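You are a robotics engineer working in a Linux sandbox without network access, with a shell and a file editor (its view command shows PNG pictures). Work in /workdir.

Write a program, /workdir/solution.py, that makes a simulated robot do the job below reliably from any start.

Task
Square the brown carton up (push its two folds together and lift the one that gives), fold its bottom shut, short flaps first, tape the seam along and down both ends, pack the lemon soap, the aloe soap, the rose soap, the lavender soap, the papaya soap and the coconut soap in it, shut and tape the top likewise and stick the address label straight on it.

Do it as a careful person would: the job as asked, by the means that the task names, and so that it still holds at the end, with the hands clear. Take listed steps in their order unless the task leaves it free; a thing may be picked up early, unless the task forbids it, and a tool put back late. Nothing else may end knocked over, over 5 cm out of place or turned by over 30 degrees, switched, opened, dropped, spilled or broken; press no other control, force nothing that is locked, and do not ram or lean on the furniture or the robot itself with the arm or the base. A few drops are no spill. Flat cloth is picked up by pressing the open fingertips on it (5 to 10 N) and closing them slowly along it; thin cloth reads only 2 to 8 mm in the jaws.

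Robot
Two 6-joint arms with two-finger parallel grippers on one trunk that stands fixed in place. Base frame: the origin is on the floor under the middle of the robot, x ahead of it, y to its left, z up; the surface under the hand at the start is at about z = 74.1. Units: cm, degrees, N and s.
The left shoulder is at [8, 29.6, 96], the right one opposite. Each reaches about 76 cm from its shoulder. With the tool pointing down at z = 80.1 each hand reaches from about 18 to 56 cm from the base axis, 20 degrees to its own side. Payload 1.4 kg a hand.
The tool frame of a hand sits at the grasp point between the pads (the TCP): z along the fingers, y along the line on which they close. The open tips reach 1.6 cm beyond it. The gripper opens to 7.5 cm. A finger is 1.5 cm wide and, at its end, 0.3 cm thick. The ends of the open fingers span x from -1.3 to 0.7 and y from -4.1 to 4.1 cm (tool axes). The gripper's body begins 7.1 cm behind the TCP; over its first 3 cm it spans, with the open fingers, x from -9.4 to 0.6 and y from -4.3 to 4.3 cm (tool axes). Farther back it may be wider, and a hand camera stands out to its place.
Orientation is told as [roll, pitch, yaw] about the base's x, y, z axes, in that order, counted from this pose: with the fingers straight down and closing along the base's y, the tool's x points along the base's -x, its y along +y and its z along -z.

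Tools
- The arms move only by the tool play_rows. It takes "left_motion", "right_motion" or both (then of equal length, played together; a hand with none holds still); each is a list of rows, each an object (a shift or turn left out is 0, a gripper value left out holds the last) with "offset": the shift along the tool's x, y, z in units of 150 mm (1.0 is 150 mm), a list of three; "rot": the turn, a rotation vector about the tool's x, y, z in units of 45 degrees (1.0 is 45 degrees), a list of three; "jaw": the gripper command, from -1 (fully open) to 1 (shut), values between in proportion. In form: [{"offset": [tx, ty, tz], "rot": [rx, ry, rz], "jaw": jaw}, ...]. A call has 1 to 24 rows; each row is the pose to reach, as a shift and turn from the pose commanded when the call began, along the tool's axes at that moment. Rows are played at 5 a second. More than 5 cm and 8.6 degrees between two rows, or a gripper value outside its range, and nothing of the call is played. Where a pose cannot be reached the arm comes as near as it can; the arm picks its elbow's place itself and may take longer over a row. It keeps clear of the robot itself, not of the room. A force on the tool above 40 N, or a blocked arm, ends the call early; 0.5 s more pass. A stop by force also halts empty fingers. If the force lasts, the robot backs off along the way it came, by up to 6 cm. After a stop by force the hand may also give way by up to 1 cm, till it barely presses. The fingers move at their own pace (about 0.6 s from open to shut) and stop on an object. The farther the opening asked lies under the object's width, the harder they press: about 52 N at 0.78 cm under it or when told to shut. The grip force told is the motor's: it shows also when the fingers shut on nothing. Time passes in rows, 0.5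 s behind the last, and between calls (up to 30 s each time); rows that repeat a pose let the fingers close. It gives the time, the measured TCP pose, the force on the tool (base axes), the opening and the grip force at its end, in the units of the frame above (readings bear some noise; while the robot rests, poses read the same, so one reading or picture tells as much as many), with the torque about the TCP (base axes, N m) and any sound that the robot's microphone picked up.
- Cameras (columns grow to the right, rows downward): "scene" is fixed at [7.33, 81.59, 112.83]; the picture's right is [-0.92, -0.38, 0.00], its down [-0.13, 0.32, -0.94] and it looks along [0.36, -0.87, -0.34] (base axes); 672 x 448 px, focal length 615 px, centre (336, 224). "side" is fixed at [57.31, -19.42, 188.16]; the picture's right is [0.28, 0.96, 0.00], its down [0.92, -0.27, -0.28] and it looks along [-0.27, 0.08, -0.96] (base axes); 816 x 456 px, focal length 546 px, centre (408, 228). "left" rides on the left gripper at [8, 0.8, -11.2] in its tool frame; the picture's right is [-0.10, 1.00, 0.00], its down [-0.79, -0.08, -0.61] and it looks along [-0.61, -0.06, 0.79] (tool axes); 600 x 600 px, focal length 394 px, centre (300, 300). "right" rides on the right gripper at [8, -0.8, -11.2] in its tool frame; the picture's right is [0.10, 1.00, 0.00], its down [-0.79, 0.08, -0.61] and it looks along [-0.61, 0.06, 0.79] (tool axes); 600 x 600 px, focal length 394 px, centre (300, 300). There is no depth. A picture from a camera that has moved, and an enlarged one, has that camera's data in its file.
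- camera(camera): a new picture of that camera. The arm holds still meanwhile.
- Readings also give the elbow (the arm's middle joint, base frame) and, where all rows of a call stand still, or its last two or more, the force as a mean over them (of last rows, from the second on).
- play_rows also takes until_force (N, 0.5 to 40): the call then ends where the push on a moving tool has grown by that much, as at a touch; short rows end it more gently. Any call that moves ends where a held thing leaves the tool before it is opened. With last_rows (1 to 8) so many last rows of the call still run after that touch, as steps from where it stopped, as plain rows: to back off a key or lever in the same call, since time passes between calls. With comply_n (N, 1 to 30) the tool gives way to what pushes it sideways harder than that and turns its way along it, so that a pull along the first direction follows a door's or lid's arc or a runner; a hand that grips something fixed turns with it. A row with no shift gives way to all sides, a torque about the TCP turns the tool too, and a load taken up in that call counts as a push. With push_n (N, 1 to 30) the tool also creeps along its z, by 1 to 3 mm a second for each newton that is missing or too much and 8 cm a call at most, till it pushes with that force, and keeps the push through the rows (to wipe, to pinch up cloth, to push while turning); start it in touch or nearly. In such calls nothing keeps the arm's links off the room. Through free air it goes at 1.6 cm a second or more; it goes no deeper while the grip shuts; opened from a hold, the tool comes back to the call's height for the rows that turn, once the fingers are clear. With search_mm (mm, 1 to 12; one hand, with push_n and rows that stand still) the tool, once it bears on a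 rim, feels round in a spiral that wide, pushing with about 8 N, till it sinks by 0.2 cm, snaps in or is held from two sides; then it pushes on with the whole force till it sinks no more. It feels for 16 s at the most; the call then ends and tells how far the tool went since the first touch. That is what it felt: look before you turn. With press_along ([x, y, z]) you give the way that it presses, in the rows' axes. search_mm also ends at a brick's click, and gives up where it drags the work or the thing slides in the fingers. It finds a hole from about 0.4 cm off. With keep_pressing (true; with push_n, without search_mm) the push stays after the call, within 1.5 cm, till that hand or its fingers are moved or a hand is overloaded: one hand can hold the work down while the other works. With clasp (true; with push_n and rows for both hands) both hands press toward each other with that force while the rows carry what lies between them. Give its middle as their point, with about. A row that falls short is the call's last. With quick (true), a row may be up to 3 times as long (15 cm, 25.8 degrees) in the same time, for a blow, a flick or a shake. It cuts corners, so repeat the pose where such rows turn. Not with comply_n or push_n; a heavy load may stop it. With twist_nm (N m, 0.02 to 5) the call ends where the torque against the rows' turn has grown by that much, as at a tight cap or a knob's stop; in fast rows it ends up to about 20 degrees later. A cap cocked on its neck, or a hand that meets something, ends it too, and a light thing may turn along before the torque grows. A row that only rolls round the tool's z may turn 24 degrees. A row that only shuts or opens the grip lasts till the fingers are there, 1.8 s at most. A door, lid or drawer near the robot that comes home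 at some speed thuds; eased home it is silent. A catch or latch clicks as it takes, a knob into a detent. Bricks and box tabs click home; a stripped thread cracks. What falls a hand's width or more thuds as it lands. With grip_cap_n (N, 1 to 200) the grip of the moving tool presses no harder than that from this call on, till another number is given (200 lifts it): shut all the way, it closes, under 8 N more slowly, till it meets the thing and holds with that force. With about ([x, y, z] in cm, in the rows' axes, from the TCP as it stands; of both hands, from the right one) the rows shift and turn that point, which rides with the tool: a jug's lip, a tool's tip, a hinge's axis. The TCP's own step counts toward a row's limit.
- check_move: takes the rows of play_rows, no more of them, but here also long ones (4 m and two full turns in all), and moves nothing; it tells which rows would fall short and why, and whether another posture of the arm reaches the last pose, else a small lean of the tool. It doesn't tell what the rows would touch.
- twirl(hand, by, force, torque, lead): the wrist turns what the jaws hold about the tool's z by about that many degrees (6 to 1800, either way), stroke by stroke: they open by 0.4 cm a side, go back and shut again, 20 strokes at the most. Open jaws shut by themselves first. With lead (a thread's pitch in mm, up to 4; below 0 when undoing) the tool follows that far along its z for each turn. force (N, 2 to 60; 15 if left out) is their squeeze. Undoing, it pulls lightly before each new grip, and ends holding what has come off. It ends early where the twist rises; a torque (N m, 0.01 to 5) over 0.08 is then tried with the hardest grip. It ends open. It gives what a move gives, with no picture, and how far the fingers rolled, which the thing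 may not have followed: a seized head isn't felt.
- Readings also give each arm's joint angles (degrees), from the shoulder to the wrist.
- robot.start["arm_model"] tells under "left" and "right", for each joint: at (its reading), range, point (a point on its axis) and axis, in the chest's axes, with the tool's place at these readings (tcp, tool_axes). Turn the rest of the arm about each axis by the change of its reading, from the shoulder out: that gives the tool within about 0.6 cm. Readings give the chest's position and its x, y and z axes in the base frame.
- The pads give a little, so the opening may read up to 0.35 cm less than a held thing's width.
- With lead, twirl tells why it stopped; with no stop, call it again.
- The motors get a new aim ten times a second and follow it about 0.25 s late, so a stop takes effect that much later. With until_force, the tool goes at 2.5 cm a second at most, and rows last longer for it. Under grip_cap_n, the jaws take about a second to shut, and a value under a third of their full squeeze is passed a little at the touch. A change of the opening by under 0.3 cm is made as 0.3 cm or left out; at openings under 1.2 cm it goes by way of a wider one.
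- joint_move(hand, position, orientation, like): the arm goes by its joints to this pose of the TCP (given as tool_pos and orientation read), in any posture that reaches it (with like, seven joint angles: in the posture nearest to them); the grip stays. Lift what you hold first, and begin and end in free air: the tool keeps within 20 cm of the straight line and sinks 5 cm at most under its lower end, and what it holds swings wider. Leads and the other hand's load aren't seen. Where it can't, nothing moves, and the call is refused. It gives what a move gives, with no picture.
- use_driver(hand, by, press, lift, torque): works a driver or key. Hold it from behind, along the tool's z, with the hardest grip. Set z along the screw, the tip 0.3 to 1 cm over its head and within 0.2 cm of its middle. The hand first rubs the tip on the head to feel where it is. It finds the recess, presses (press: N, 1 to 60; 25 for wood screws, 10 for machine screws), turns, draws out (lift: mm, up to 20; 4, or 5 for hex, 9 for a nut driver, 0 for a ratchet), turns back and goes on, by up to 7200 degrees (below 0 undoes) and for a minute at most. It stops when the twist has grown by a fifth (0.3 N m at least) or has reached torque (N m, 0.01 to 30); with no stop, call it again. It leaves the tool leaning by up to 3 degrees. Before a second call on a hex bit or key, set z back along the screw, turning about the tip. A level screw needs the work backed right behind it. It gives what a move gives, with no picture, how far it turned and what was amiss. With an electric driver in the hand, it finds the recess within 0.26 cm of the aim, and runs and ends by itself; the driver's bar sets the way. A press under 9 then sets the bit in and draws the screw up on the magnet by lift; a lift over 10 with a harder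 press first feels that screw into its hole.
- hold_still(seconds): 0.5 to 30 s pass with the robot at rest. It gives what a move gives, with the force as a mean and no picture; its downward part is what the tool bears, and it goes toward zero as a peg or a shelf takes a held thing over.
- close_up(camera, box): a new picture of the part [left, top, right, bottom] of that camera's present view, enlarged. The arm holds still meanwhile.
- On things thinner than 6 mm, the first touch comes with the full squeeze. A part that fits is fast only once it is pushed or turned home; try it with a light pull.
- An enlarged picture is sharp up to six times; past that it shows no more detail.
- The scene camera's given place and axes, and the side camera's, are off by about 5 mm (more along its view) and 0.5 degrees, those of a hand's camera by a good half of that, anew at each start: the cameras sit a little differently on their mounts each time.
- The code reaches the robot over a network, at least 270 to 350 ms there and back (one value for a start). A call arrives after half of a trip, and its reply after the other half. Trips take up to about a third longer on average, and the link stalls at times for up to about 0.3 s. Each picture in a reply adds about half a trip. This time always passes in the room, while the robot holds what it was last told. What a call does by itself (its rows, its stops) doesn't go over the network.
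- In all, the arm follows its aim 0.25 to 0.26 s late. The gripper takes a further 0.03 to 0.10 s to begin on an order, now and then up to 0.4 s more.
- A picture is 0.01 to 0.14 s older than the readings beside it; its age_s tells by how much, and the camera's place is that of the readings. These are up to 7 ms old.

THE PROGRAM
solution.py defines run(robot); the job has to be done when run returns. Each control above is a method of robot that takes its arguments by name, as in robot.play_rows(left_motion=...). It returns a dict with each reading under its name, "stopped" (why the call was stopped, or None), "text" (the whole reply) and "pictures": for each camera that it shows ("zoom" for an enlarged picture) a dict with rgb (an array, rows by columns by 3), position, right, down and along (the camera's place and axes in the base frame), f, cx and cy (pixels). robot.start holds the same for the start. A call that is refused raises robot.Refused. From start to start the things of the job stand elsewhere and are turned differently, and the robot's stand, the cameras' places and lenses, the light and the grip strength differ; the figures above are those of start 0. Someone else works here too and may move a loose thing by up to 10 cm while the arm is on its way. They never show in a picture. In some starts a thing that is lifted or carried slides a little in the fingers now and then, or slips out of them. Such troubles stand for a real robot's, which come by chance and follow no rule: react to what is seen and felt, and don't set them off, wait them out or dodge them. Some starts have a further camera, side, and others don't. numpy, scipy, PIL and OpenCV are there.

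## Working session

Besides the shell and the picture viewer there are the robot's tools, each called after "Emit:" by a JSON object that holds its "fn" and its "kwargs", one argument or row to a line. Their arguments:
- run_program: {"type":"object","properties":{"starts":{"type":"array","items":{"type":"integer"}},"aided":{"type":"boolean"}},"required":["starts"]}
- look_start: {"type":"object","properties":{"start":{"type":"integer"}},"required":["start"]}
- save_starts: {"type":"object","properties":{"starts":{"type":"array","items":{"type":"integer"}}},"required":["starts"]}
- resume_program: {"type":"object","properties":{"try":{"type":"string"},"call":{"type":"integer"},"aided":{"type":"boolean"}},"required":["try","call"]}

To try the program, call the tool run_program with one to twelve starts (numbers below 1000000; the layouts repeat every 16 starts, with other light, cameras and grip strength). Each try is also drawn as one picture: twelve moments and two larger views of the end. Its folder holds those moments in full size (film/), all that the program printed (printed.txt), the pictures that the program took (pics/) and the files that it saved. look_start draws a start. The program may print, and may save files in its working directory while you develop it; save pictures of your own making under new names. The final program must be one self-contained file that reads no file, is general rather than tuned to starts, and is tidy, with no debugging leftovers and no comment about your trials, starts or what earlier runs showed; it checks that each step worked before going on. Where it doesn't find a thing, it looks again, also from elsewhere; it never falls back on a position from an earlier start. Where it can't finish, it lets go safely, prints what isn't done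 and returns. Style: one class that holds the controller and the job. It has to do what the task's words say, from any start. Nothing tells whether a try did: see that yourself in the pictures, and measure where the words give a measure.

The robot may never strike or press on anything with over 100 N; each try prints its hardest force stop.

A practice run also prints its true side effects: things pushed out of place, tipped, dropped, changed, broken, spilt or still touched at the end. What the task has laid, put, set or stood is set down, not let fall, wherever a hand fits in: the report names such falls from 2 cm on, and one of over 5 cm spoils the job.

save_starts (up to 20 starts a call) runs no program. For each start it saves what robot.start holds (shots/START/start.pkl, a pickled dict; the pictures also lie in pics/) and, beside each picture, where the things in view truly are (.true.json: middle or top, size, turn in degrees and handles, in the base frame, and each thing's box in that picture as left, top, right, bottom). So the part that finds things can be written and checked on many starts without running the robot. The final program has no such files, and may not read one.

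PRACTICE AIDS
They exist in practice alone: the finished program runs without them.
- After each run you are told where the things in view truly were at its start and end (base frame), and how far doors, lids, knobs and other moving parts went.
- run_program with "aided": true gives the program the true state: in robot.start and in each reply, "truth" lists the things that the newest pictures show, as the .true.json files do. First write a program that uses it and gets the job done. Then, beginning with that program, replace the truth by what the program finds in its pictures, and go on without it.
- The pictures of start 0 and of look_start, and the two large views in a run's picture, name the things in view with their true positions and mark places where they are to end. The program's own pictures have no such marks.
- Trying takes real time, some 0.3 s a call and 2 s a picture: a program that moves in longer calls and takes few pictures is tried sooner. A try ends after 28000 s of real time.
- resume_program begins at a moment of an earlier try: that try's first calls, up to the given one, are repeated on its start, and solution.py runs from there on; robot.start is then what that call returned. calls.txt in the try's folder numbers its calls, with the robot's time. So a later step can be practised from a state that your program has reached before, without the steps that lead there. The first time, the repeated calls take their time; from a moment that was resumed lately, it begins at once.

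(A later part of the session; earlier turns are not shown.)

```bash
cd /workdir && ls && wc -l src/*.py dev/*.py
```

```text
brief.sh
build.py
dev
dryall.sh
last.sh
mont.py
pics
runs
shots
solution.py
src
start0
tmp
   144 src/a_geometry.py
   128 src/b_arm.py
   120 src/c_things.py
   292 src/d_sight.py
   202 src/e_control.py
   162 src/f_look.py
   180 src/g_square.py
   132 src/h_flaps.py
   108 src/i_tape.py
    42 src/j_turn.py
    75 src/k_soaps.py
    51 src/l_label.py
   122 dev/base.py
    24 dev/dry.py
    14 dev/exp.py
   153 dev/geom.py
   155 dev/hook.py
  1651 dev/sol.py
    68 dev/space.py
    64 dev/steps.py
    10 dev/t_kin.py
    22 dev/viz.py
    35 dev/vs.py
  3954 total
```

```bash
cd /workdir && cat src/a_*.py src/b_*.py src/c_*.py
```

```text
"""Squares a carton up, tapes its bottom, packs six soaps, tapes its top and labels it.

Units are cm, degrees and N. Poses are 4 x 4 matrices in the base frame. The geometry
functions also take stacks of values, so that many candidate motions are rated at once.
"""
import re
from itertools import combinations
from types import SimpleNamespace

import cv2
import numpy as np
from scipy.optimize import least_squares
from scipy.spatial.transform import Rotation

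X, Y, Z = np.eye(3)


# Geometry

def vec(*values):
    return np.stack(np.broadcast_arrays(*values), -1).astype(float)


def norm(vectors):
    return np.linalg.norm(vectors, axis=-1)


def unit(vectors):
    return vectors / np.maximum(norm(vectors), 1e-12)[..., None]


def sind(angle):
    return np.sin(np.radians(angle))


def cosd(angle):
    return np.cos(np.radians(angle))


def atan2d(y, x):
    return np.degrees(np.arctan2(y, x))


def wrap(angle, period=360.0):
    return (angle + period / 2) % period - period / 2


def mix(a, b, share):
    return a + (b - a) * np.clip(share, 0, 1)


def from_rotvec(degrees):
    degrees = np.asarray(degrees, float)
    return Rotation.from_rotvec(np.radians(degrees).reshape(-1, 3)).as_matrix().reshape(degrees.shape + (3,))


def rotvec(matrix):
    turns = Rotation.from_matrix(matrix[..., :3, :3].reshape(-1, 3, 3)).as_rotvec()
    return np.degrees(turns).reshape(matrix.shape[:-2] + (3,))


def pose(position=(0, 0, 0), axes=np.eye(3)):
    position = np.asarray(position, float)
    matrix = np.zeros(np.broadcast_shapes(position.shape[:-1], axes.shape[:-2]) + (4, 4))
    matrix[..., :3, :3], matrix[..., :3, 3], matrix[..., 3, 3] = axes[..., :3, :3], position, 1
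    return matrix


def shift(x=0, y=0, z=0):
    return pose(vec(x, y, z))


def turn(x=0, y=0, z=0):
    """A turn by this rotation vector."""
    return pose(axes=from_rotvec(vec(x, y, z)))


def level(x, y, z, yaw):
    return shift(x, y, z) @ turn(z=yaw)


def place(matrix):
    return matrix[..., :3, 3]


def heading(matrix, axis=0):
    return atan2d(matrix[..., 1, axis], matrix[..., 0, axis])


def inverse(matrix):
    return np.linalg.inv(matrix)


def apply(matrix, points):
    return (matrix[..., :3, :3] @ np.asarray(points, float)[..., None])[..., 0] + place(matrix)


def blend(a, b, share):
    axes = a[:3, :3] @ from_rotvec(share * rotvec(inverse(a) @ b))
    return pose(place(a) + share * (place(b) - place(a)), axes)


def apart(a, b):
    """Distance and angle between two poses."""
    return norm(place(a) - place(b)), norm(rotvec(inverse(a) @ b))


def in_rows(ways, step, bend):
    """Divides equally long lists of poses alike, into rows of at most so many cm and degrees. Drops the first pose."""
    counts = np.max([np.divide(apart(way[:-1], way[1:]), [[step], [bend]]) for way in ways.values()], (0, 1)).astype(int) + 1
    return {name: np.array([blend(way[leg], way[leg + 1], (row + 1) / count) for leg, count in enumerate(counts) for row in range(count)])
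            for name, way in ways.items()}


def block(frame, xs, ys, zs):
    """A cuboid between these bounds of a frame, as its middle's pose and its half sizes."""
    bounds = np.array([xs, ys, zs], float)
    return frame @ pose(bounds.mean(1)), np.ptp(bounds, axis=1) / 2


def block_gaps(points, blocks):
    """Signed distance of each point of some point sets from the nearest block."""
    points = np.swapaxes(points, -1, -2).astype(np.float32)
    gaps = np.full(points.shape[:-2] + points.shape[-1:], 99, np.float32)
    for middle, half in blocks:
        back = inverse(middle).astype(np.float32)
        over = np.abs(back[..., :3, :3] @ points + back[..., :3, 3:]) - half[:, None].astype(np.float32)
        gaps = np.minimum(gaps, np.sqrt((np.maximum(over, 0) ** 2).sum(-2)) + np.minimum(over.max(-2), 0))
    return gaps


def search(cost, bounds, count=160, rounds=7):
    """Cross-entropy search. The cost takes one column of values for each pair of bounds."""
    random = np.random.default_rng(0)
    low, high = np.array(bounds, float).T
    trials = random.uniform(low, high, (2 * count, len(low)))
    trials[0] = (low + high) / 2
    for _ in range(rounds):
        costs = cost(*trials.T[:, :, None])
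        elite = trials[np.argsort(costs)[:count // 10]]
        spread = elite.std(0) + (high - low) / 100
        trials = np.clip(random.normal(elite[random.integers(4, size=count)], 0.7 * spread), low, high)
        trials[:4] = elite[:4]
    return elite[0], costs.min()
# The arms

SIDE = {"left": 1.0, "right": -1.0}
OTHER = {"left": "right", "right": "left"}
DOWNWARD = turn(y=180)
JOINT_RANGE = np.array([[-148, 173], [-88, 118], [2, 175], [-88, 88], [2, 178], [-118, 118]], float)
JOINT_STIFFNESS = vec(80, 80, 80, 10, 10, 10)
UPPER_ARM, FOREARM, FOREARM_BEND, WRIST_LINK = 26.4, 25.22, 13.76, 7.4
KNUCKLE = vec(-4.4, 0, -16.63)
TIP = vec(-0.3, 0, 1.6)
WIDE_OPEN = 7.5
NO_LOAD = np.zeros((0, 4)), 0 * Z, TIP  # balls, weight and centre
FINGER_BALLS = np.array([
    [0.1, 0.2, 1.1, 0.5], [-1, 0.2, 1.1, 0.5], [0, 0.4, -0.5, 0.6], [-2.2, 0.4, -0.5, 0.6],
    [-0.2, 0.7, -2.1, 0.8], [-3.3, 0.7, -2.1, 0.8], [-0.4, 0.9, -3.8, 1], [-2.8, 0.9, -3.8, 1],
    [-5.1, 0.9, -3.8, 1], [-0.7, 1.2, -5.8, 1.3], [-4.2, 1.2, -5.8, 1.3], [-7.8, 1.2, -5.8, 1.3]])
PALM_BALLS = np.array(
    [[x, y, -8.8, 2.1] for x in (-1.1, -4.4, -7.7) for y in (-2.6, 2.6)]
    + [[-1.1, 0, -8.8, 2], [-7.7, 0, -10, 2.3], [-4.4, 0, -12.5, 3.2], [-4.4, 0, -16.6, 3.4]]
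    + [[x, 0, -12.8, 0.9] for x in (1, 3.5, 6)] + [[8.7, 0, -12, 1.8]])
SURVEY_POSTURES = np.array([
    [25, 15, 85, 65, 45, 100], [60, -30, 100, 70, 85, 90], [25, -5, 120, 65, 110, 100], [45, -35, 125, 40, 105, 20],
    [20, -35, 120, 70, 90, 0], [-15, 15, 120, 70, 40, -10], [-45, -5, 115, 75, 60, -95], [40, 20, 105, 65, 130, -75],
    [70, -35, 110, 70, 130, -90], [65, -15, 85, 70, 120, -95], [10, -5, 105, 75, 135, -95], [-15, 5, 95, 65, 120, -90],
    [-5, -25, 110, 70, 125, -90]], float)


def arm_joints(hand, tool):
    """Joint angles for a tool pose, and the degrees left to the nearest stop."""
    side = SIDE[hand]
    x, y, z = np.moveaxis(apply(tool, KNUCKLE) - vec(6, 30 * side, 96), -1, 0)
    local = turn(z=-atan2d(y, x)) @ tool @ DOWNWARD
    pitch = atan2d(local[..., 0, 2], local[..., 2, 2])
    roll = -np.degrees(np.arcsin(np.clip(local[..., 1, 2], -1, 1)))
    spin = atan2d(local[..., 1, 0], local[..., 1, 1])
    out, up = np.hypot(x, y) - 2 + WRIST_LINK * sind(pitch), z + WRIST_LINK * cosd(pitch)
    stretch = (out**2 + up**2 - UPPER_ARM**2 - FOREARM**2) / (2 * UPPER_ARM * FOREARM)
    bend = np.degrees(np.arccos(np.clip(stretch, -1, 1)))
    q2 = atan2d(out, up) - atan2d(FOREARM * sind(bend), UPPER_ARM + FOREARM * cosd(bend))
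    q3 = bend + FOREARM_BEND
    joints = vec(-side * atan2d(y, x), q2, q3, wrap(pitch + 180 - q2 - q3), 90 + side * roll, side * spin)
    return joints, np.minimum(joint_margin(joints), (0.985 - stretch) * 150)


def outward(hand, point):
    return atan2d(point[1] - 30 * SIDE[hand], point[0] - 6)


def joint_margin(joints):
    return np.minimum(joints - JOINT_RANGE[:, 0], JOINT_RANGE[:, 1] - joints).min(-1)


def arm_chain(hand, joints):
    """The tool pose, and points along the upper arm, the forearm and the wrist."""
    side = SIDE[hand]
    q1, q2, q3, q4, q5, q6 = np.moveaxis(joints, -1, 0)

    def along(angle):
        return vec(sind(angle) * cosd(q1), -side * sind(angle) * sind(q1), cosd(angle))

    shoulder = vec(6, 30 * side, 96) + 2 * along(90)
    wrist = shoulder + UPPER_ARM * along(q2) + FOREARM * along(q2 + q3 - FOREARM_BEND)
    knuckle = wrist + WRIST_LINK * along(q2 + q3 + q4)
    axes = turn(z=-side * q1) @ turn(y=q2 + q3 + q4 - 180) @ turn(x=side * (q5 - 90)) @ turn(z=side * q6)
    links = [shoulder + length * along(q2) for length in (13, 20, 26)]
    links += [wrist - length * along(q2 + q3) for length in (0, 4, 8, 12, 16, 21)]
    links.append(knuckle + 6 * along(q2 + q3 + q4 - 90))
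    return pose(knuckle, axes @ DOWNWARD) @ pose(-KNUCKLE), np.stack(links, -2)


def arm_balls(hand, joints, opening, load):
    """Centres and radii of balls that cover an arm, with their distances from the fingertips."""
    tool, links = arm_chain(hand, joints)
    finger = FINGER_BALLS + vec(0, opening / 2, 0, 0)
    balls = np.r_[finger, finger * vec(1, -1, 1, 1), PALM_BALLS, load]
    centres = balls[:, :3] @ np.swapaxes(tool[..., :3, :3], -1, -2) + place(tool)[..., None, :]
    count = links.shape[-2]
    return (np.concatenate([centres, links], -2), np.r_[balls[:, 3], [3.8] * count],
            np.r_[np.abs(balls[:, 2] - TIP[2]), [20] * count])


def pressing(hand, tool, force, point=TIP):
    """The command under which the soft arm, held at this pose, exerts a force at a point of the tool."""
    joints = arm_joints(hand, tool)[0]
    here = apply(arm_chain(hand, joints)[0], point)
    nudged = apply(arm_chain(hand, joints[..., None, :] + 0.01 * np.eye(6))[0], point)
    levers = (nudged - here[..., None, :]) / 100 / np.radians(0.01)
    torques = (levers * np.asarray(force, float)[..., None, :]).sum(-1)
    return arm_chain(hand, joints + np.degrees(torques / JOINT_STIFFNESS))[0]


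def fingertip(point, lean_x, lean_y, yaw):
    """The tool pose with the fingertips at a point, pointing down and leaning toward +x and +y."""
    return pose(point, turn(lean_y, -lean_x) @ turn(z=yaw) @ DOWNWARD) @ pose(-TIP)


# The errors of a camera are 18 numbers: shift and turn of its mount, then, if it rides on an arm,
# the offsets of the six joints, and shift and turn of the arm's foot.

ERROR_SIZES = np.r_[0.15, 0.15, 0.5, 0.2, 0.2, 0.2, 0.3, 0.3, 0.3, 2.5, 2.5, 2.5, 0.8, 0.5, 0.4, 0.3, 0.8, 0.3]
JOINT_PLAY = vec(0.16, 0.07, 0.07, 0.1, 0.1, 0.1)
JOINT_SAG = vec(0, 0.25, 0.25, 1.1, 1.9, 0) / 30


def nudge(values):
    return pose(values[..., :3], from_rotvec(values[..., 3:6]))


def arm_errors(hand, joints, errors):
    """By how much the joints truly stand off their readings, and how the whole arm is displaced."""
    heights = apply(arm_chain(hand, joints[..., None, :] + 0.01 * np.eye(7, 6))[0], (-3, 0, -10))[..., 2]
    levers = (heights[..., :6] - heights[..., 6:]) / np.radians(0.01)
    foot = shift(6, 30 * SIDE[hand], 96)
    return errors[..., 6:12] - JOINT_SAG * levers, foot @ nudge(errors[..., 12:]) @ inverse(foot)


def true_tool(hand, tool, errors):
    """Where a tool truly is that the robot reads at this pose."""
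    joints = arm_joints(hand, tool)[0]
    offsets, displaced = arm_errors(hand, joints, errors)
    return displaced @ arm_chain(hand, joints + offsets)[0]


def told_tool(hand, tool, errors):
    """What to command, short of the joints' stops, so that a tool truly gets to this pose."""
    offsets, displaced = arm_errors(hand, arm_joints(hand, tool)[0], errors)
    joints = arm_joints(hand, inverse(displaced) @ tool)[0] - offsets
    return arm_chain(hand, np.clip(joints, JOINT_RANGE[:, 0] + [1, 1, 22, 1, 1, 1], JOINT_RANGE[:, 1] - 1))[0]
# The things. The carton's frame lies in its middle: x along the long walls, z toward the top.

LENGTH, WIDTH, HALF_HEIGHT, FLAP, BOARD = 22.0, 16.0, 5.1, 8.0, 0.36
FRONT, LEFT, BACK, RIGHT = range(4)
BOTTOM, TOP = range(2)
WORK_YAW = 112.0
ROBOT_BLOCKS = [block(pose(), (-10, 14), (-42, 42), (84.5, 89.5)), block(pose(), (-2.5, 2.5), (-2.5, 2.5), (89, 200))]


def wall_frame(wall, shear=90):
    """A frame in the middle of a wall's inner face: x along it, y into the carton."""
    x, y, yaw = ((WIDTH / 2 * cosd(shear), -WIDTH / 2 * sind(shear), 0), (LENGTH / 2, 0, 180 - shear))[wall % 2]
    return turn(z=180 * (wall // 2)) @ shift(x, y) @ turn(z=yaw)


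def flap_frame(wall, end, angle, shear=90):
    """A frame on a flap's crease: x along it, y toward the flap's inner side, z to its free edge."""
    crease = HALF_HEIGHT - BOARD * (wall % 2)
    return wall_frame(wall, shear) @ turn(y=180 * (end == BOTTOM)) @ shift(z=crease) @ turn(x=-angle)


def half_span(wall):
    return (LENGTH, WIDTH)[wall % 2] / 2


def pinch(along, lean, flip):
    """A tool pose on a flap's free edge, in the flap's frame."""
    return shift(along, -BOARD / 2, FLAP - 2) @ turn(y=180 + lean) @ turn(z=180 * (flip > 0))


def lying(ground, shear):
    """The carton's pose when its front wall lies on a frame's origin, with the top flaps toward that frame's x."""
    return ground @ pose((0, 0, BOARD), np.c_[Y, Z, X]) @ inverse(wall_frame(FRONT, shear))


def carton_blocks(carton, shear, flaps):
    """The walls by their number, and the flaps by end and wall."""
    blocks = {}
    for wall in range(4):
        half = half_span(wall)
        blocks[wall] = block(carton @ wall_frame(wall, shear), (-half, half), (-BOARD, 0), (-HALF_HEIGHT, HALF_HEIGHT))
        for end in (BOTTOM, TOP):
            frame = carton @ flap_frame(wall, end, flaps[end][wall], shear)
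            blocks[end, wall] = block(frame, (BOARD - half, half - BOARD), (-BOARD, 0), (0, FLAP))
    return blocks


# The gun's frame lies in its handle: x toward the roller, z up as it lies on its side.

ROLL, ROLLER, ROLLER_RADIUS, HANDLE_WIDTH, GUN_WEIGHT = vec(12.5, 2.5, 0), vec(23.3, -3.25, 0), 1.25, 2.2, 4.3
GUN_BALLS = np.array([[*ROLL + 3 * vec(cosd(angle), sind(angle), 0), 3] for angle in range(0, 360, 60)]
                     + [[-4.5, 0, 0, 1.8], [5, 0, 0, 1.8], [19, -1.5, 0, 2.5], [22.8, -2.6, -1.5, 1.4], [22.8, -2.6, 1.5, 1.4]])


def gun_grasp(lean):
    return shift(2.2, 0, -0.3) @ turn(y=180 - lean)


TAPING_GRASP = gun_grasp(6) @ turn(z=180)

# The roller's track: its place along the seam and above it, the handle's slope, and its force along and up.

END = LENGTH / 2 + BOARD + ROLLER_RADIUS
ONSET = [(-END - 2, -7, 110, 0, 0), (-END, -7, 110, 2, 0), (-END, -7, 110, 7, 0), (-END, -4, 110, 7, 1)]
OVER_THE_EDGE = [(-END, -2, 100, 5, 0.5), (-END, -0.8, 92, 3, 0.5), (-END + 0.4, 0.9, 90, 1.5, 0), (-END + 1.25, 1.25, 88, 0.5, -3),
                 (-END + 2.7, 1.25, 80, 0.5, -6), (-END + 5.2, 1.25, 72, 0.5, -6), (-END + 8, 1.25, 65, 0.5, -6)]
ALONG_THE_SEAM = [(0, 1.25, 55, 0.5, -6), (5, 1.25, 47, 0.5, -6), (END - 2.5, 1.25, 42, 0.5, -6), (END - 0.4, 0.9, 40, 0, -1),
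                  (END, 0, 40, -2, -1), (END, -1, 40, -6, -1.5), (END, -6.5, 40, -6, -1.5)]
CUT = [(END, -6.5, 58, -6, -1), (END + 1, -6.5, 70, -6, -1)]
LIFT_OFF = [(END + 5, -4, 70, 0, 0), (END + 4, 7, 70, 0, 0)]


def gun_shape(gun):
    """The handle, the core of the roll and the roller."""
    return [block(gun, (-6, 6.8), (-1.1, 1.1), (-1.6, 1.6)), block(gun @ pose(ROLL), (-3.8, 3.8), (-3.8, 3.8), (-2.4, 2.4)),
            block(gun @ pose(ROLLER), (-1, 1), (-1, 1), (-2.6, 2.6))]


def gun_blocks(gun):
    return [block(gun, (-6, 7), (-1.1, 1.1), (-3, 1.6)), block(gun, (7, 24.5), (-4.5, 8), (-3, 3))]


# The frames of the other things lie in their upper faces, that of the leaflet at its foot.

SOAPS = ("lemon", "aloe", "rose", "lavender", "papaya", "coconut")
SOAP_BALLS, SOAP_WEIGHT = np.array([[-1.8, 0, 0, 2.8], [1.8, 0, 0, 2.8]]), 1.0
LABEL_HALF = vec(5.7, 3.8, 0.05)
HANGING_LABEL = np.array([[0, 0, 5, 4], [0, 0, 9, 4.5]])


def label_grip(along, up, pitch):
    """The tool's pose, in the label's frame, as it holds the label's near end, and moved on from there."""
    return shift(along + 1.5 - LABEL_HALF[0], 0, up) @ turn(y=90 + pitch) @ turn(z=90) @ pose(-TIP)


def soap_shape(top, width):
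    return [(top @ shift(z=-0.31 * width), np.multiply.outer(width, (0.772, 0.5, 0.31)))]


def board_shape(top, length, width):
    return [(top @ shift(z=-0.6), vec(length, width, 1.2) / 2)]


def label_shape(label):
    return [(label @ shift(z=-LABEL_HALF[2]), LABEL_HALF)]


def leaflet_shape(foot):
    return [block(foot @ turn(y=-60), (0, 30.1), (-21, 21), (-0.2, 0))]


def table_shape(edge):
    return [block(edge, (0, 60), (-48, 48), (-2, 0))]


def feeder_blocks(label):
    return [block(label, (-3.5, 8.6), (-5.9, 5.9), (-8.6, 0)), *label_shape(label)]


BULK = {"gun": gun_blocks, "label": feeder_blocks, "table edge": lambda edge: []}
```

```bash
cd /workdir && cat src/d_*.py
```

```text
# Pictures. A view has the camera's name, rgb, colour cast, frame (x right, y down), f, centre and the map "free".

def told_frame(picture):
    axes = np.c_[picture["right"], picture["down"], picture["along"]]
    return pose(picture["position"], Rotation.from_matrix(axes).as_matrix())


def project(view, points):
    local = (np.asarray(points) - place(view.frame)) @ view.frame[:3, :3]
    depth = local[..., 2:]
    return np.where(depth > 1, local[..., :2] / np.maximum(depth, 1) * view.f + view.centre, -1e4)


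def rays(view, pixels):
    """Directions in the camera's axes."""
    return unit(vec(*np.moveaxis(pixels - view.centre, -1, 0), view.f))


def pick(image, pixels, *layers):
    """The image's values at these pixels; beyond it, those of its rim."""
    columns, rows = np.moveaxis(np.rint(pixels).astype(int), -1, 0)
    return image[(np.clip(rows, 0, image.shape[0] - 1), np.clip(columns, 0, image.shape[1] - 1), *layers)]


def first_hit(eye, points, blocks):
    """The share of the way from the eye to each point at which a block is met."""
    points = np.swapaxes(points - eye, -1, -2).astype(np.float32)
    nearest = np.full(points.shape[:-2] + points.shape[-1:], 999, np.float32)
    for middle, half in blocks:
        back = np.swapaxes(middle[..., :3, :3], -1, -2).astype(np.float32)
        pace = 1 / (back @ points + np.float32(1e-9))
        level = back @ (place(middle) - eye).astype(np.float32)[..., None] * pace
        margin = np.abs((half - 0.04).astype(np.float32)[..., None] * pace)
        enter, leave = (level - margin).max(-2), (level + margin).min(-2)
        nearest = np.where((enter < leave) & (enter > 0), np.minimum(enter, nearest), nearest)
    return nearest


def free_range(view, blocks, balls, hulls):
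    """How far each pixel sees before it meets a block or a ball; zero in the hulls of some sets of points."""
    height, width = view.rgb.shape[:2]
    eye = place(view.frame)
    sights = rays(view, vec(*np.meshgrid(np.arange(2, width, 4), np.arange(2, height, 4)))) @ view.frame[:3, :3].T
    passing = sights @ (balls[:, :3] - eye).T
    met = (passing > 0) & (norm(balls[:, :3] - eye)**2 - passing**2 < balls[:, 3]**2)
    free = np.minimum(np.where(met, passing, 999).min(-1, initial=999), first_hit(eye, eye + sights, blocks))
    free = cv2.resize(free.astype(np.float32), (width, height), interpolation=cv2.INTER_NEAREST)
    for points in hulls:
        cv2.fillConvexPoly(free, cv2.convexHull(project(view, points).astype(np.int32)), 0)
    free[[0, -1]] = free[:, [0, -1]] = 0
    return cv2.erode(free, np.ones((11, 11)))


def gripper_hulls(opening):
    finger = np.array([(x, opening / 2 + y, z) for back, thick, z in ((-1.3, 0.4, 1.7), (-9.4, 3.1, -7))
                       for x in (back, 0.7) for y in (0, thick)])
    return finger, finger * vec(1, -1, 1), vec(*np.meshgrid((-10, 0.8), (-9, 9), (-6.1, -11))).reshape(8, 3)


def match_features(views):
    """Spots that show in two views: the views' numbers and the rays to them."""
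    sift, features, matches = cv2.SIFT_create(1500, contrastThreshold=0.01), [], []
    for index, view in enumerate(views):
        grey = cv2.cvtColor(view.rgb, cv2.COLOR_RGB2GRAY)
        grey = cv2.convertScaleAbs(grey, alpha=240 / max(np.percentile(grey, 99), 60))
        spots, looks = sift.detectAndCompute(grey, (view.free > 200).astype(np.uint8))
        if len(spots) > 20:
            features.append((index, rays(view, np.array([spot.pt for spot in spots])), unit(np.sqrt(looks))))
    for (i, rays_i, looks_i), (j, rays_j, looks_j) in combinations(features, 2):
        unlike = 1 - looks_i @ looks_j.T
        best, second = np.partition(unlike, 1, axis=1)[:, :2].T
        partner = unlike.argmin(1)
        good = (best < 0.62 * second) & (unlike.argmin(0)[partner] == np.arange(len(partner)))
        if good.sum() >= 8 and apart(views[i].told, views[j].told)[0] > 1:
            matches += [(i, j, a, b) for a, b in zip(rays_i[good], rays_j[partner[good]])]
    return [np.array(column) for column in zip(*matches)]


def true_frame(view, errors):
    frame = view.told @ nudge(errors)
    return true_tool(view.camera, view.tool, errors) @ inverse(view.tool) @ frame if view.camera in SIDE else frame


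def adjust(views):
    """Finds the cameras' errors under which the rays to matching spots meet, and sets the views' frames.

    Gives the errors by camera, the places of the spots, and how many of them bear out each camera.
    """
    first, second, first_rays, second_rays = match_features(views)
    cameras = sorted({view.camera for view in views})
    sizes = np.r_[np.concatenate([ERROR_SIZES * (1 if camera in SIDE else 1.5) for camera in cameras]),
                  np.tile(JOINT_PLAY, len(views))]
    spread = np.zeros((len(views), 18, len(sizes)))
    for index, view in enumerate(views):
        spread[index] = np.eye(18, len(sizes), 18 * cameras.index(view.camera))
        spread[index, 6:12] += np.eye(6, len(sizes), 18 * len(cameras) + 6 * index)

    def sights(frames, others):
        return (apply(frames[first], first_rays) - place(frames[first]), place(frames[first]),
                apply(others[second], second_rays) - place(others[second]), place(others[second]))

    def misses(frames, others):
        a, start, b, other_start = sights(frames, others)
        line = unit(other_start - start)
        return 400 * (np.cross(a, b) * line).sum(-1) / (np.hypot(norm(np.cross(a, line)), norm(np.cross(b, line))) + 1e-9)

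    values, rows = np.zeros(len(sizes)), np.arange(len(first))
    for pixels in (30, 20, 12, 8, 5, 3, 2, 1.5, 1, 1, 0.8, 0.8, 0.8):
        *nudged, frames = np.stack([true_frame(view, errors + 1e-3 * np.eye(19, 18))
                                    for view, errors in zip(views, spread @ values)], 1)
        miss, slopes = misses(frames, frames), np.zeros((len(first), len(views), 18))
        for index, moved in enumerate(nudged):
            slopes[rows, first, index] = (misses(moved, frames) - miss) / 1e-3
            slopes[rows, second, index] = (misses(frames, moved) - miss) / 1e-3
        slopes = slopes.reshape(len(first), -1) @ spread.reshape(-1, len(sizes))
        weighted = slopes.T / (pixels + miss**2 / pixels)**2
        values -= np.linalg.solve(weighted @ slopes + np.diag(sizes**-2), weighted @ miss + values / sizes**2)
    for view, frame in zip(views, frames):
        view.frame = frame
    a, start, b, other_start = sights(frames, frames)
    across = np.cross(a, b)
    depth = (np.cross(other_start - start, b) * across).sum(-1) / (norm(across)**2 + 1e-12)
    good = (np.abs(miss) < 0.8) & (depth > 10) & (depth < 250 * norm(across))
    names = np.array([view.camera for view in views])
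    support = {camera: (names[np.r_[first[good], second[good]]] == camera).sum() for camera in cameras}
    return dict(zip(cameras, values[:18 * len(cameras)].reshape(-1, 18))), (start + depth[:, None] * a)[good], support


# Finding things. A shape is a list of blocks. Its marks are points in a block's own measure, -1 to 1 each way:
# (block, point, axis, weight) on an edge that runs along that axis, or (block, point, colour, weight) on a face.

COLOURS = {  # hue, saturation and brightness, each from and to
    "lemon": (40, 72, 30, 110, 55, 110), "aloe": (80, 150, 18, 110, 35, 110), "rose": (-48, 6, 12, 50, 55, 110),
    "lavender": (238, 297, 11, 110, 42, 110), "papaya": (18, 42, 42, 110, 58, 110), "coconut": (-99, 399, -9, 19, 60, 110),
    "paper": (-99, 399, -9, 21, 58, 110), "red": (-16, 14, 42, 110, 30, 110), "tape": (19, 40, 53, 110, 20, 110),
    "dark": (-99, 399, -9, 30, -9, 46), "card": (18, 48, 20, 110, 12, 110)}


def colour_map(view, colour):
    """From 0 to 1, how well each pixel has this colour."""
    if colour not in view.maps:
        hue, saturation, value = cv2.split(cv2.cvtColor(
            (cv2.GaussianBlur(view.rgb, (0, 0), 1) / view.cast / 255).astype(np.float32), cv2.COLOR_RGB2HSV))
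        channels = (hue + 60) % 360 - 60, 100 * saturation, 100 * np.minimum(value, 1)
        view.maps[colour] = np.prod([np.clip(0.5 + np.minimum(channel - low, high - channel) / 8, 0, 1) for channel, (low, high)
                                     in zip(channels, np.reshape(COLOURS[colour], (3, 2)))], 0).astype(np.float16)
    return view.maps[colour]


def edge_map(view):
    """For each of twelve directions, the distance in half pixels to the nearest straight edge that runs so."""
    if "edges" not in view.maps:
        light, *tints = cv2.split(cv2.cvtColor(view.rgb.astype(np.float32) / 255, cv2.COLOR_RGB2Lab))
        channels = [light * 2.55] + [128 + 3 * (cv2.GaussianBlur(tint, (0, 0), 1) - 10) for tint in tints]
        detector = cv2.createLineSegmentDetector(scale=0.7, quant=0.8)
        found = [detector.detect(np.clip(channel, 0, 255).astype(np.uint8))[0] for channel in channels]
        lines = np.concatenate([np.zeros((0, 2, 2))] + [part.reshape(-1, 2, 2) for part in found if part is not None])
        runs = lines[:, 1] - lines[:, 0]
        layers = []
        for direction in range(0, 180, 15):
            chosen = (np.abs(wrap(atan2d(runs[:, 1], runs[:, 0]) - direction, 180)) < 13) & (norm(runs) > 14)
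            drawing = cv2.polylines(np.ones(light.shape, np.uint8), list(np.rint(lines[chosen]).astype(np.int32)), False, 0)
            layers.append(np.minimum(2 * np.minimum(cv2.distanceTransform(drawing, cv2.DIST_L2, 3), 200), 255).astype(np.uint8))
        view.maps["edges"] = np.stack(layers, -1)
    return view.maps["edges"]


def best_views(views, centre, reach, count=7):
    """The views of hand cameras that together show a level square best, and those of the fixed cameras."""
    points = centre + vec(*np.meshgrid(*[np.linspace(-reach, reach, 7)] * 2), 0).reshape(-1, 3)
    cover = np.array([(pick(view.free, project(view, points)) > norm(points - place(view.frame)))
                      * unit(place(view.frame) - points)[:, 2] * (view.camera in SIDE) for view in views])
    chosen, need = [view for view in views if view.camera not in SIDE], np.ones(len(points))
    for _ in range(min(count, len(views) - len(chosen))):
        index = np.argmax(cover @ need)
        chosen.append(views[index])
        need, cover[index] = need * (1 - 0.6 * cover[index]), -1
    return chosen


def line_marks(index, start, end, count, weight=1.0, colour=None):
    """Marks spread along a line: an edge, or a stripe of a colour."""
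    kind = colour or int(np.argmax(np.abs(np.subtract(end, start))))
    return [(index, mix(vec(*start), vec(*end), (step + 0.5) / count), kind, weight) for step in range(count)]


def agreement(views, blocks, marks, blur):
    """For a stack of shapes and each mark: in how many views it can be seen, and in how many it is borne out."""
    index, spots, kinds, _ = map(list, zip(*marks))
    frames = np.stack(np.broadcast_arrays(*[middle @ pose(axes=half[..., None] * np.eye(3)) for middle, half in blocks]), -3)
    points = apply(frames[..., index, :, :], np.array(spots))
    edges = [number for number, kind in enumerate(kinds) if kind not in COLOURS]
    runs = unit(np.swapaxes(frames, -1, -2)[..., :3][..., [index[n] for n in edges], [kinds[n] for n in edges], :])
    seen, borne = 0.0, 0.0
    for view in views:
        eye, pixels = place(view.frame), project(view, points)
        distance = norm(points - eye)
        shown = (pick(view.free, pixels) > distance).astype(float)
        if not shown.any():
            continue
        shown *= first_hit(eye, points, blocks) > 1
        proof = np.zeros(shown.shape)
        for colour in COLOURS.keys() & set(kinds):
            chosen = [kind == colour for kind in kinds]
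            proof[..., chosen] = pick(colour_map(view, colour), pixels[..., chosen, :])
        if edges:
            size = distance[..., edges] / view.f
            run = project(view, points[..., edges, :] + 0.1 * runs) - pixels[..., edges, :]
            layer = np.rint(atan2d(run[..., 1], run[..., 0]) / 15).astype(int) % 12
            proof[..., edges] = 1 / (1 + (pick(edge_map(view), pixels[..., edges, :], layer) / 2 / (blur / size + 0.5))**2)
            shown[..., edges] *= np.minimum(10 * norm(run) * size, 1)
        seen, borne = seen + shown, borne + shown * proof
    return seen + np.zeros(points.shape[:-1]), borne + np.zeros(points.shape[:-1])


def fit(views, shape, marks, guess, spans):
    """The values, within spans of a guess, for which a shape agrees best with the views, and the share of it borne out.

    The first four values are x, y, z and yaw.
    """
    random = np.random.default_rng(0)
    guess = np.array(guess, float)
    low, high, tries = guess - spans, guess + spans, int(np.clip(spans[0] * spans[1] * spans[3] / 3, 600, 20000))
    weights = np.array([mark[3] for mark in marks])

    def scores(trials, blur):
        parts = np.array_split(trials.reshape(-1, len(low)), 1 + trials.size // len(low) * len(marks) // 60000)
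        seen, borne = np.concatenate([np.array(agreement(views, shape(*part.T), marks, blur)) @ weights for part in parts], 1)
        merit = (borne - 0.3 * seen) / (seen + weights.sum())
        return merit.reshape(trials.shape[:-1]) - (((trials - guess) / (high - low + 1e-9))**2).sum(-1) / 200

    trials = mix(guess, random.uniform(low, high, (tries, len(low))), np.linspace(0, 3, tries)[:, None])
    best = trials[np.argsort(-scores(trials, 1.2))]
    for blur, keep in zip(np.geomspace(1.2, 0.15, 26), np.geomspace(16, 1, 26).astype(int)):
        parents = best[:keep, None]
        size = (len(parents), 160 // keep, len(low))
        steps = random.normal(size=size) * (high - low) * blur / 12 * random.lognormal(0, 1, size[:2])[..., None]
        trials = parents + steps * (random.random(size) < 0.5)
        trials = np.clip(np.where(random.random(size) < 0.3 / len(low), random.uniform(low, high, size), trials), low, high)
        trials[:, 0] = parents[:, 0]
        rated = scores(trials, blur)
        best = trials[np.arange(len(trials)), rated.argmax(1)][np.argsort(-rated.max(1))]
    seen, borne = agreement(views, shape(*best[0]), marks, 0.3)
    return best[0], borne @ weights / max(seen @ weights, 0.3 * weights.sum())


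def carton_marks():
    marks = []
    for index, name in enumerate(carton_blocks(pose(), 90, np.zeros((2, 4)))):
        for side in (-1, 1):
            marks += line_marks(index, (-1, side, 0), (1, side, 0), 2, 0.5, "card")
            if name in range(4):
                marks += line_marks(index, (side, -1, -1), (side, -1, 1), 3, 0.7)
                marks += line_marks(index, (-1, -1, side), (1, -1, side), 4, 0.7)
            else:
                marks += line_marks(index, (-1, side, 1), (1, side, 1), 4, 0.8)
                marks += [(index, vec(side, face, up), 2, 0.6) for face, up in ((1, -0.7), (-1, -0.2), (1, 0.3), (-1, 0.8))]
    return marks


def rim_marks(index, along, across, weight=1.0):
    """The four edges of a block's upper face."""
    return [mark for side in (-1, 1) for mark in line_marks(index, (-1, side, 1), (1, side, 1), along, weight)
            + line_marks(index, (side, -1, 1), (side, 1, 1), across, weight)]


def soap_marks(name):
    marks = rim_marks(0, 4, 3)
    for side in (-1, 1):
        marks += line_marks(0, (0.48 * side, -1, 1), (0.48 * side, 1, 1), 3, 0.2 if name == "coconut" else 1)
        marks += line_marks(0, (0.75 * side, -1, 1), (0.75 * side, 1, 1), 3, 2, name)
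        marks += line_marks(0, (0.39 * side, -1, 1), (0.39 * side, 1, 1), 3, 0.7, "paper")
    return marks


def paper_marks():
    return rim_marks(0, 6, 5) + [mark for side in (-0.93, 0.93) for mark in line_marks(0, (-1, side, 1), (1, side, 1), 5, 1, "paper")]


def gun_marks():
    marks = rim_marks(0, 5, 1, 0.6) + line_marks(2, (0, -0.5, 1), (0, 0.5, 1), 2, 1, "dark")
    for side in (-0.6, 0.6):
        marks += line_marks(0, (-1, side, 1), (1, side, 1), 6, 1, "red")
    for radius, colour in ((0.4, "red"), (0.83, "red"), (1.08, "tape"), (1.33, "tape")):
        marks += [(1, vec(radius * cosd(angle), radius * sind(angle), 1), colour, 0.6) for angle in range(0, 360, 45)]
    return marks


MODELS = {"label": (label_shape, paper_marks()), "leaflet": (leaflet_shape, paper_marks()), "gun": (gun_shape, gun_marks()),
          "soap board": (board_shape, rim_marks(0, 8, 8)), "tool board": (board_shape, rim_marks(0, 8, 8)),
          "table edge": (table_shape, line_marks(0, (-1, -1, 1), (-1, 1, 1), 30)),
          **{name: (soap_shape, soap_marks(name)) for name in SOAPS}}
```

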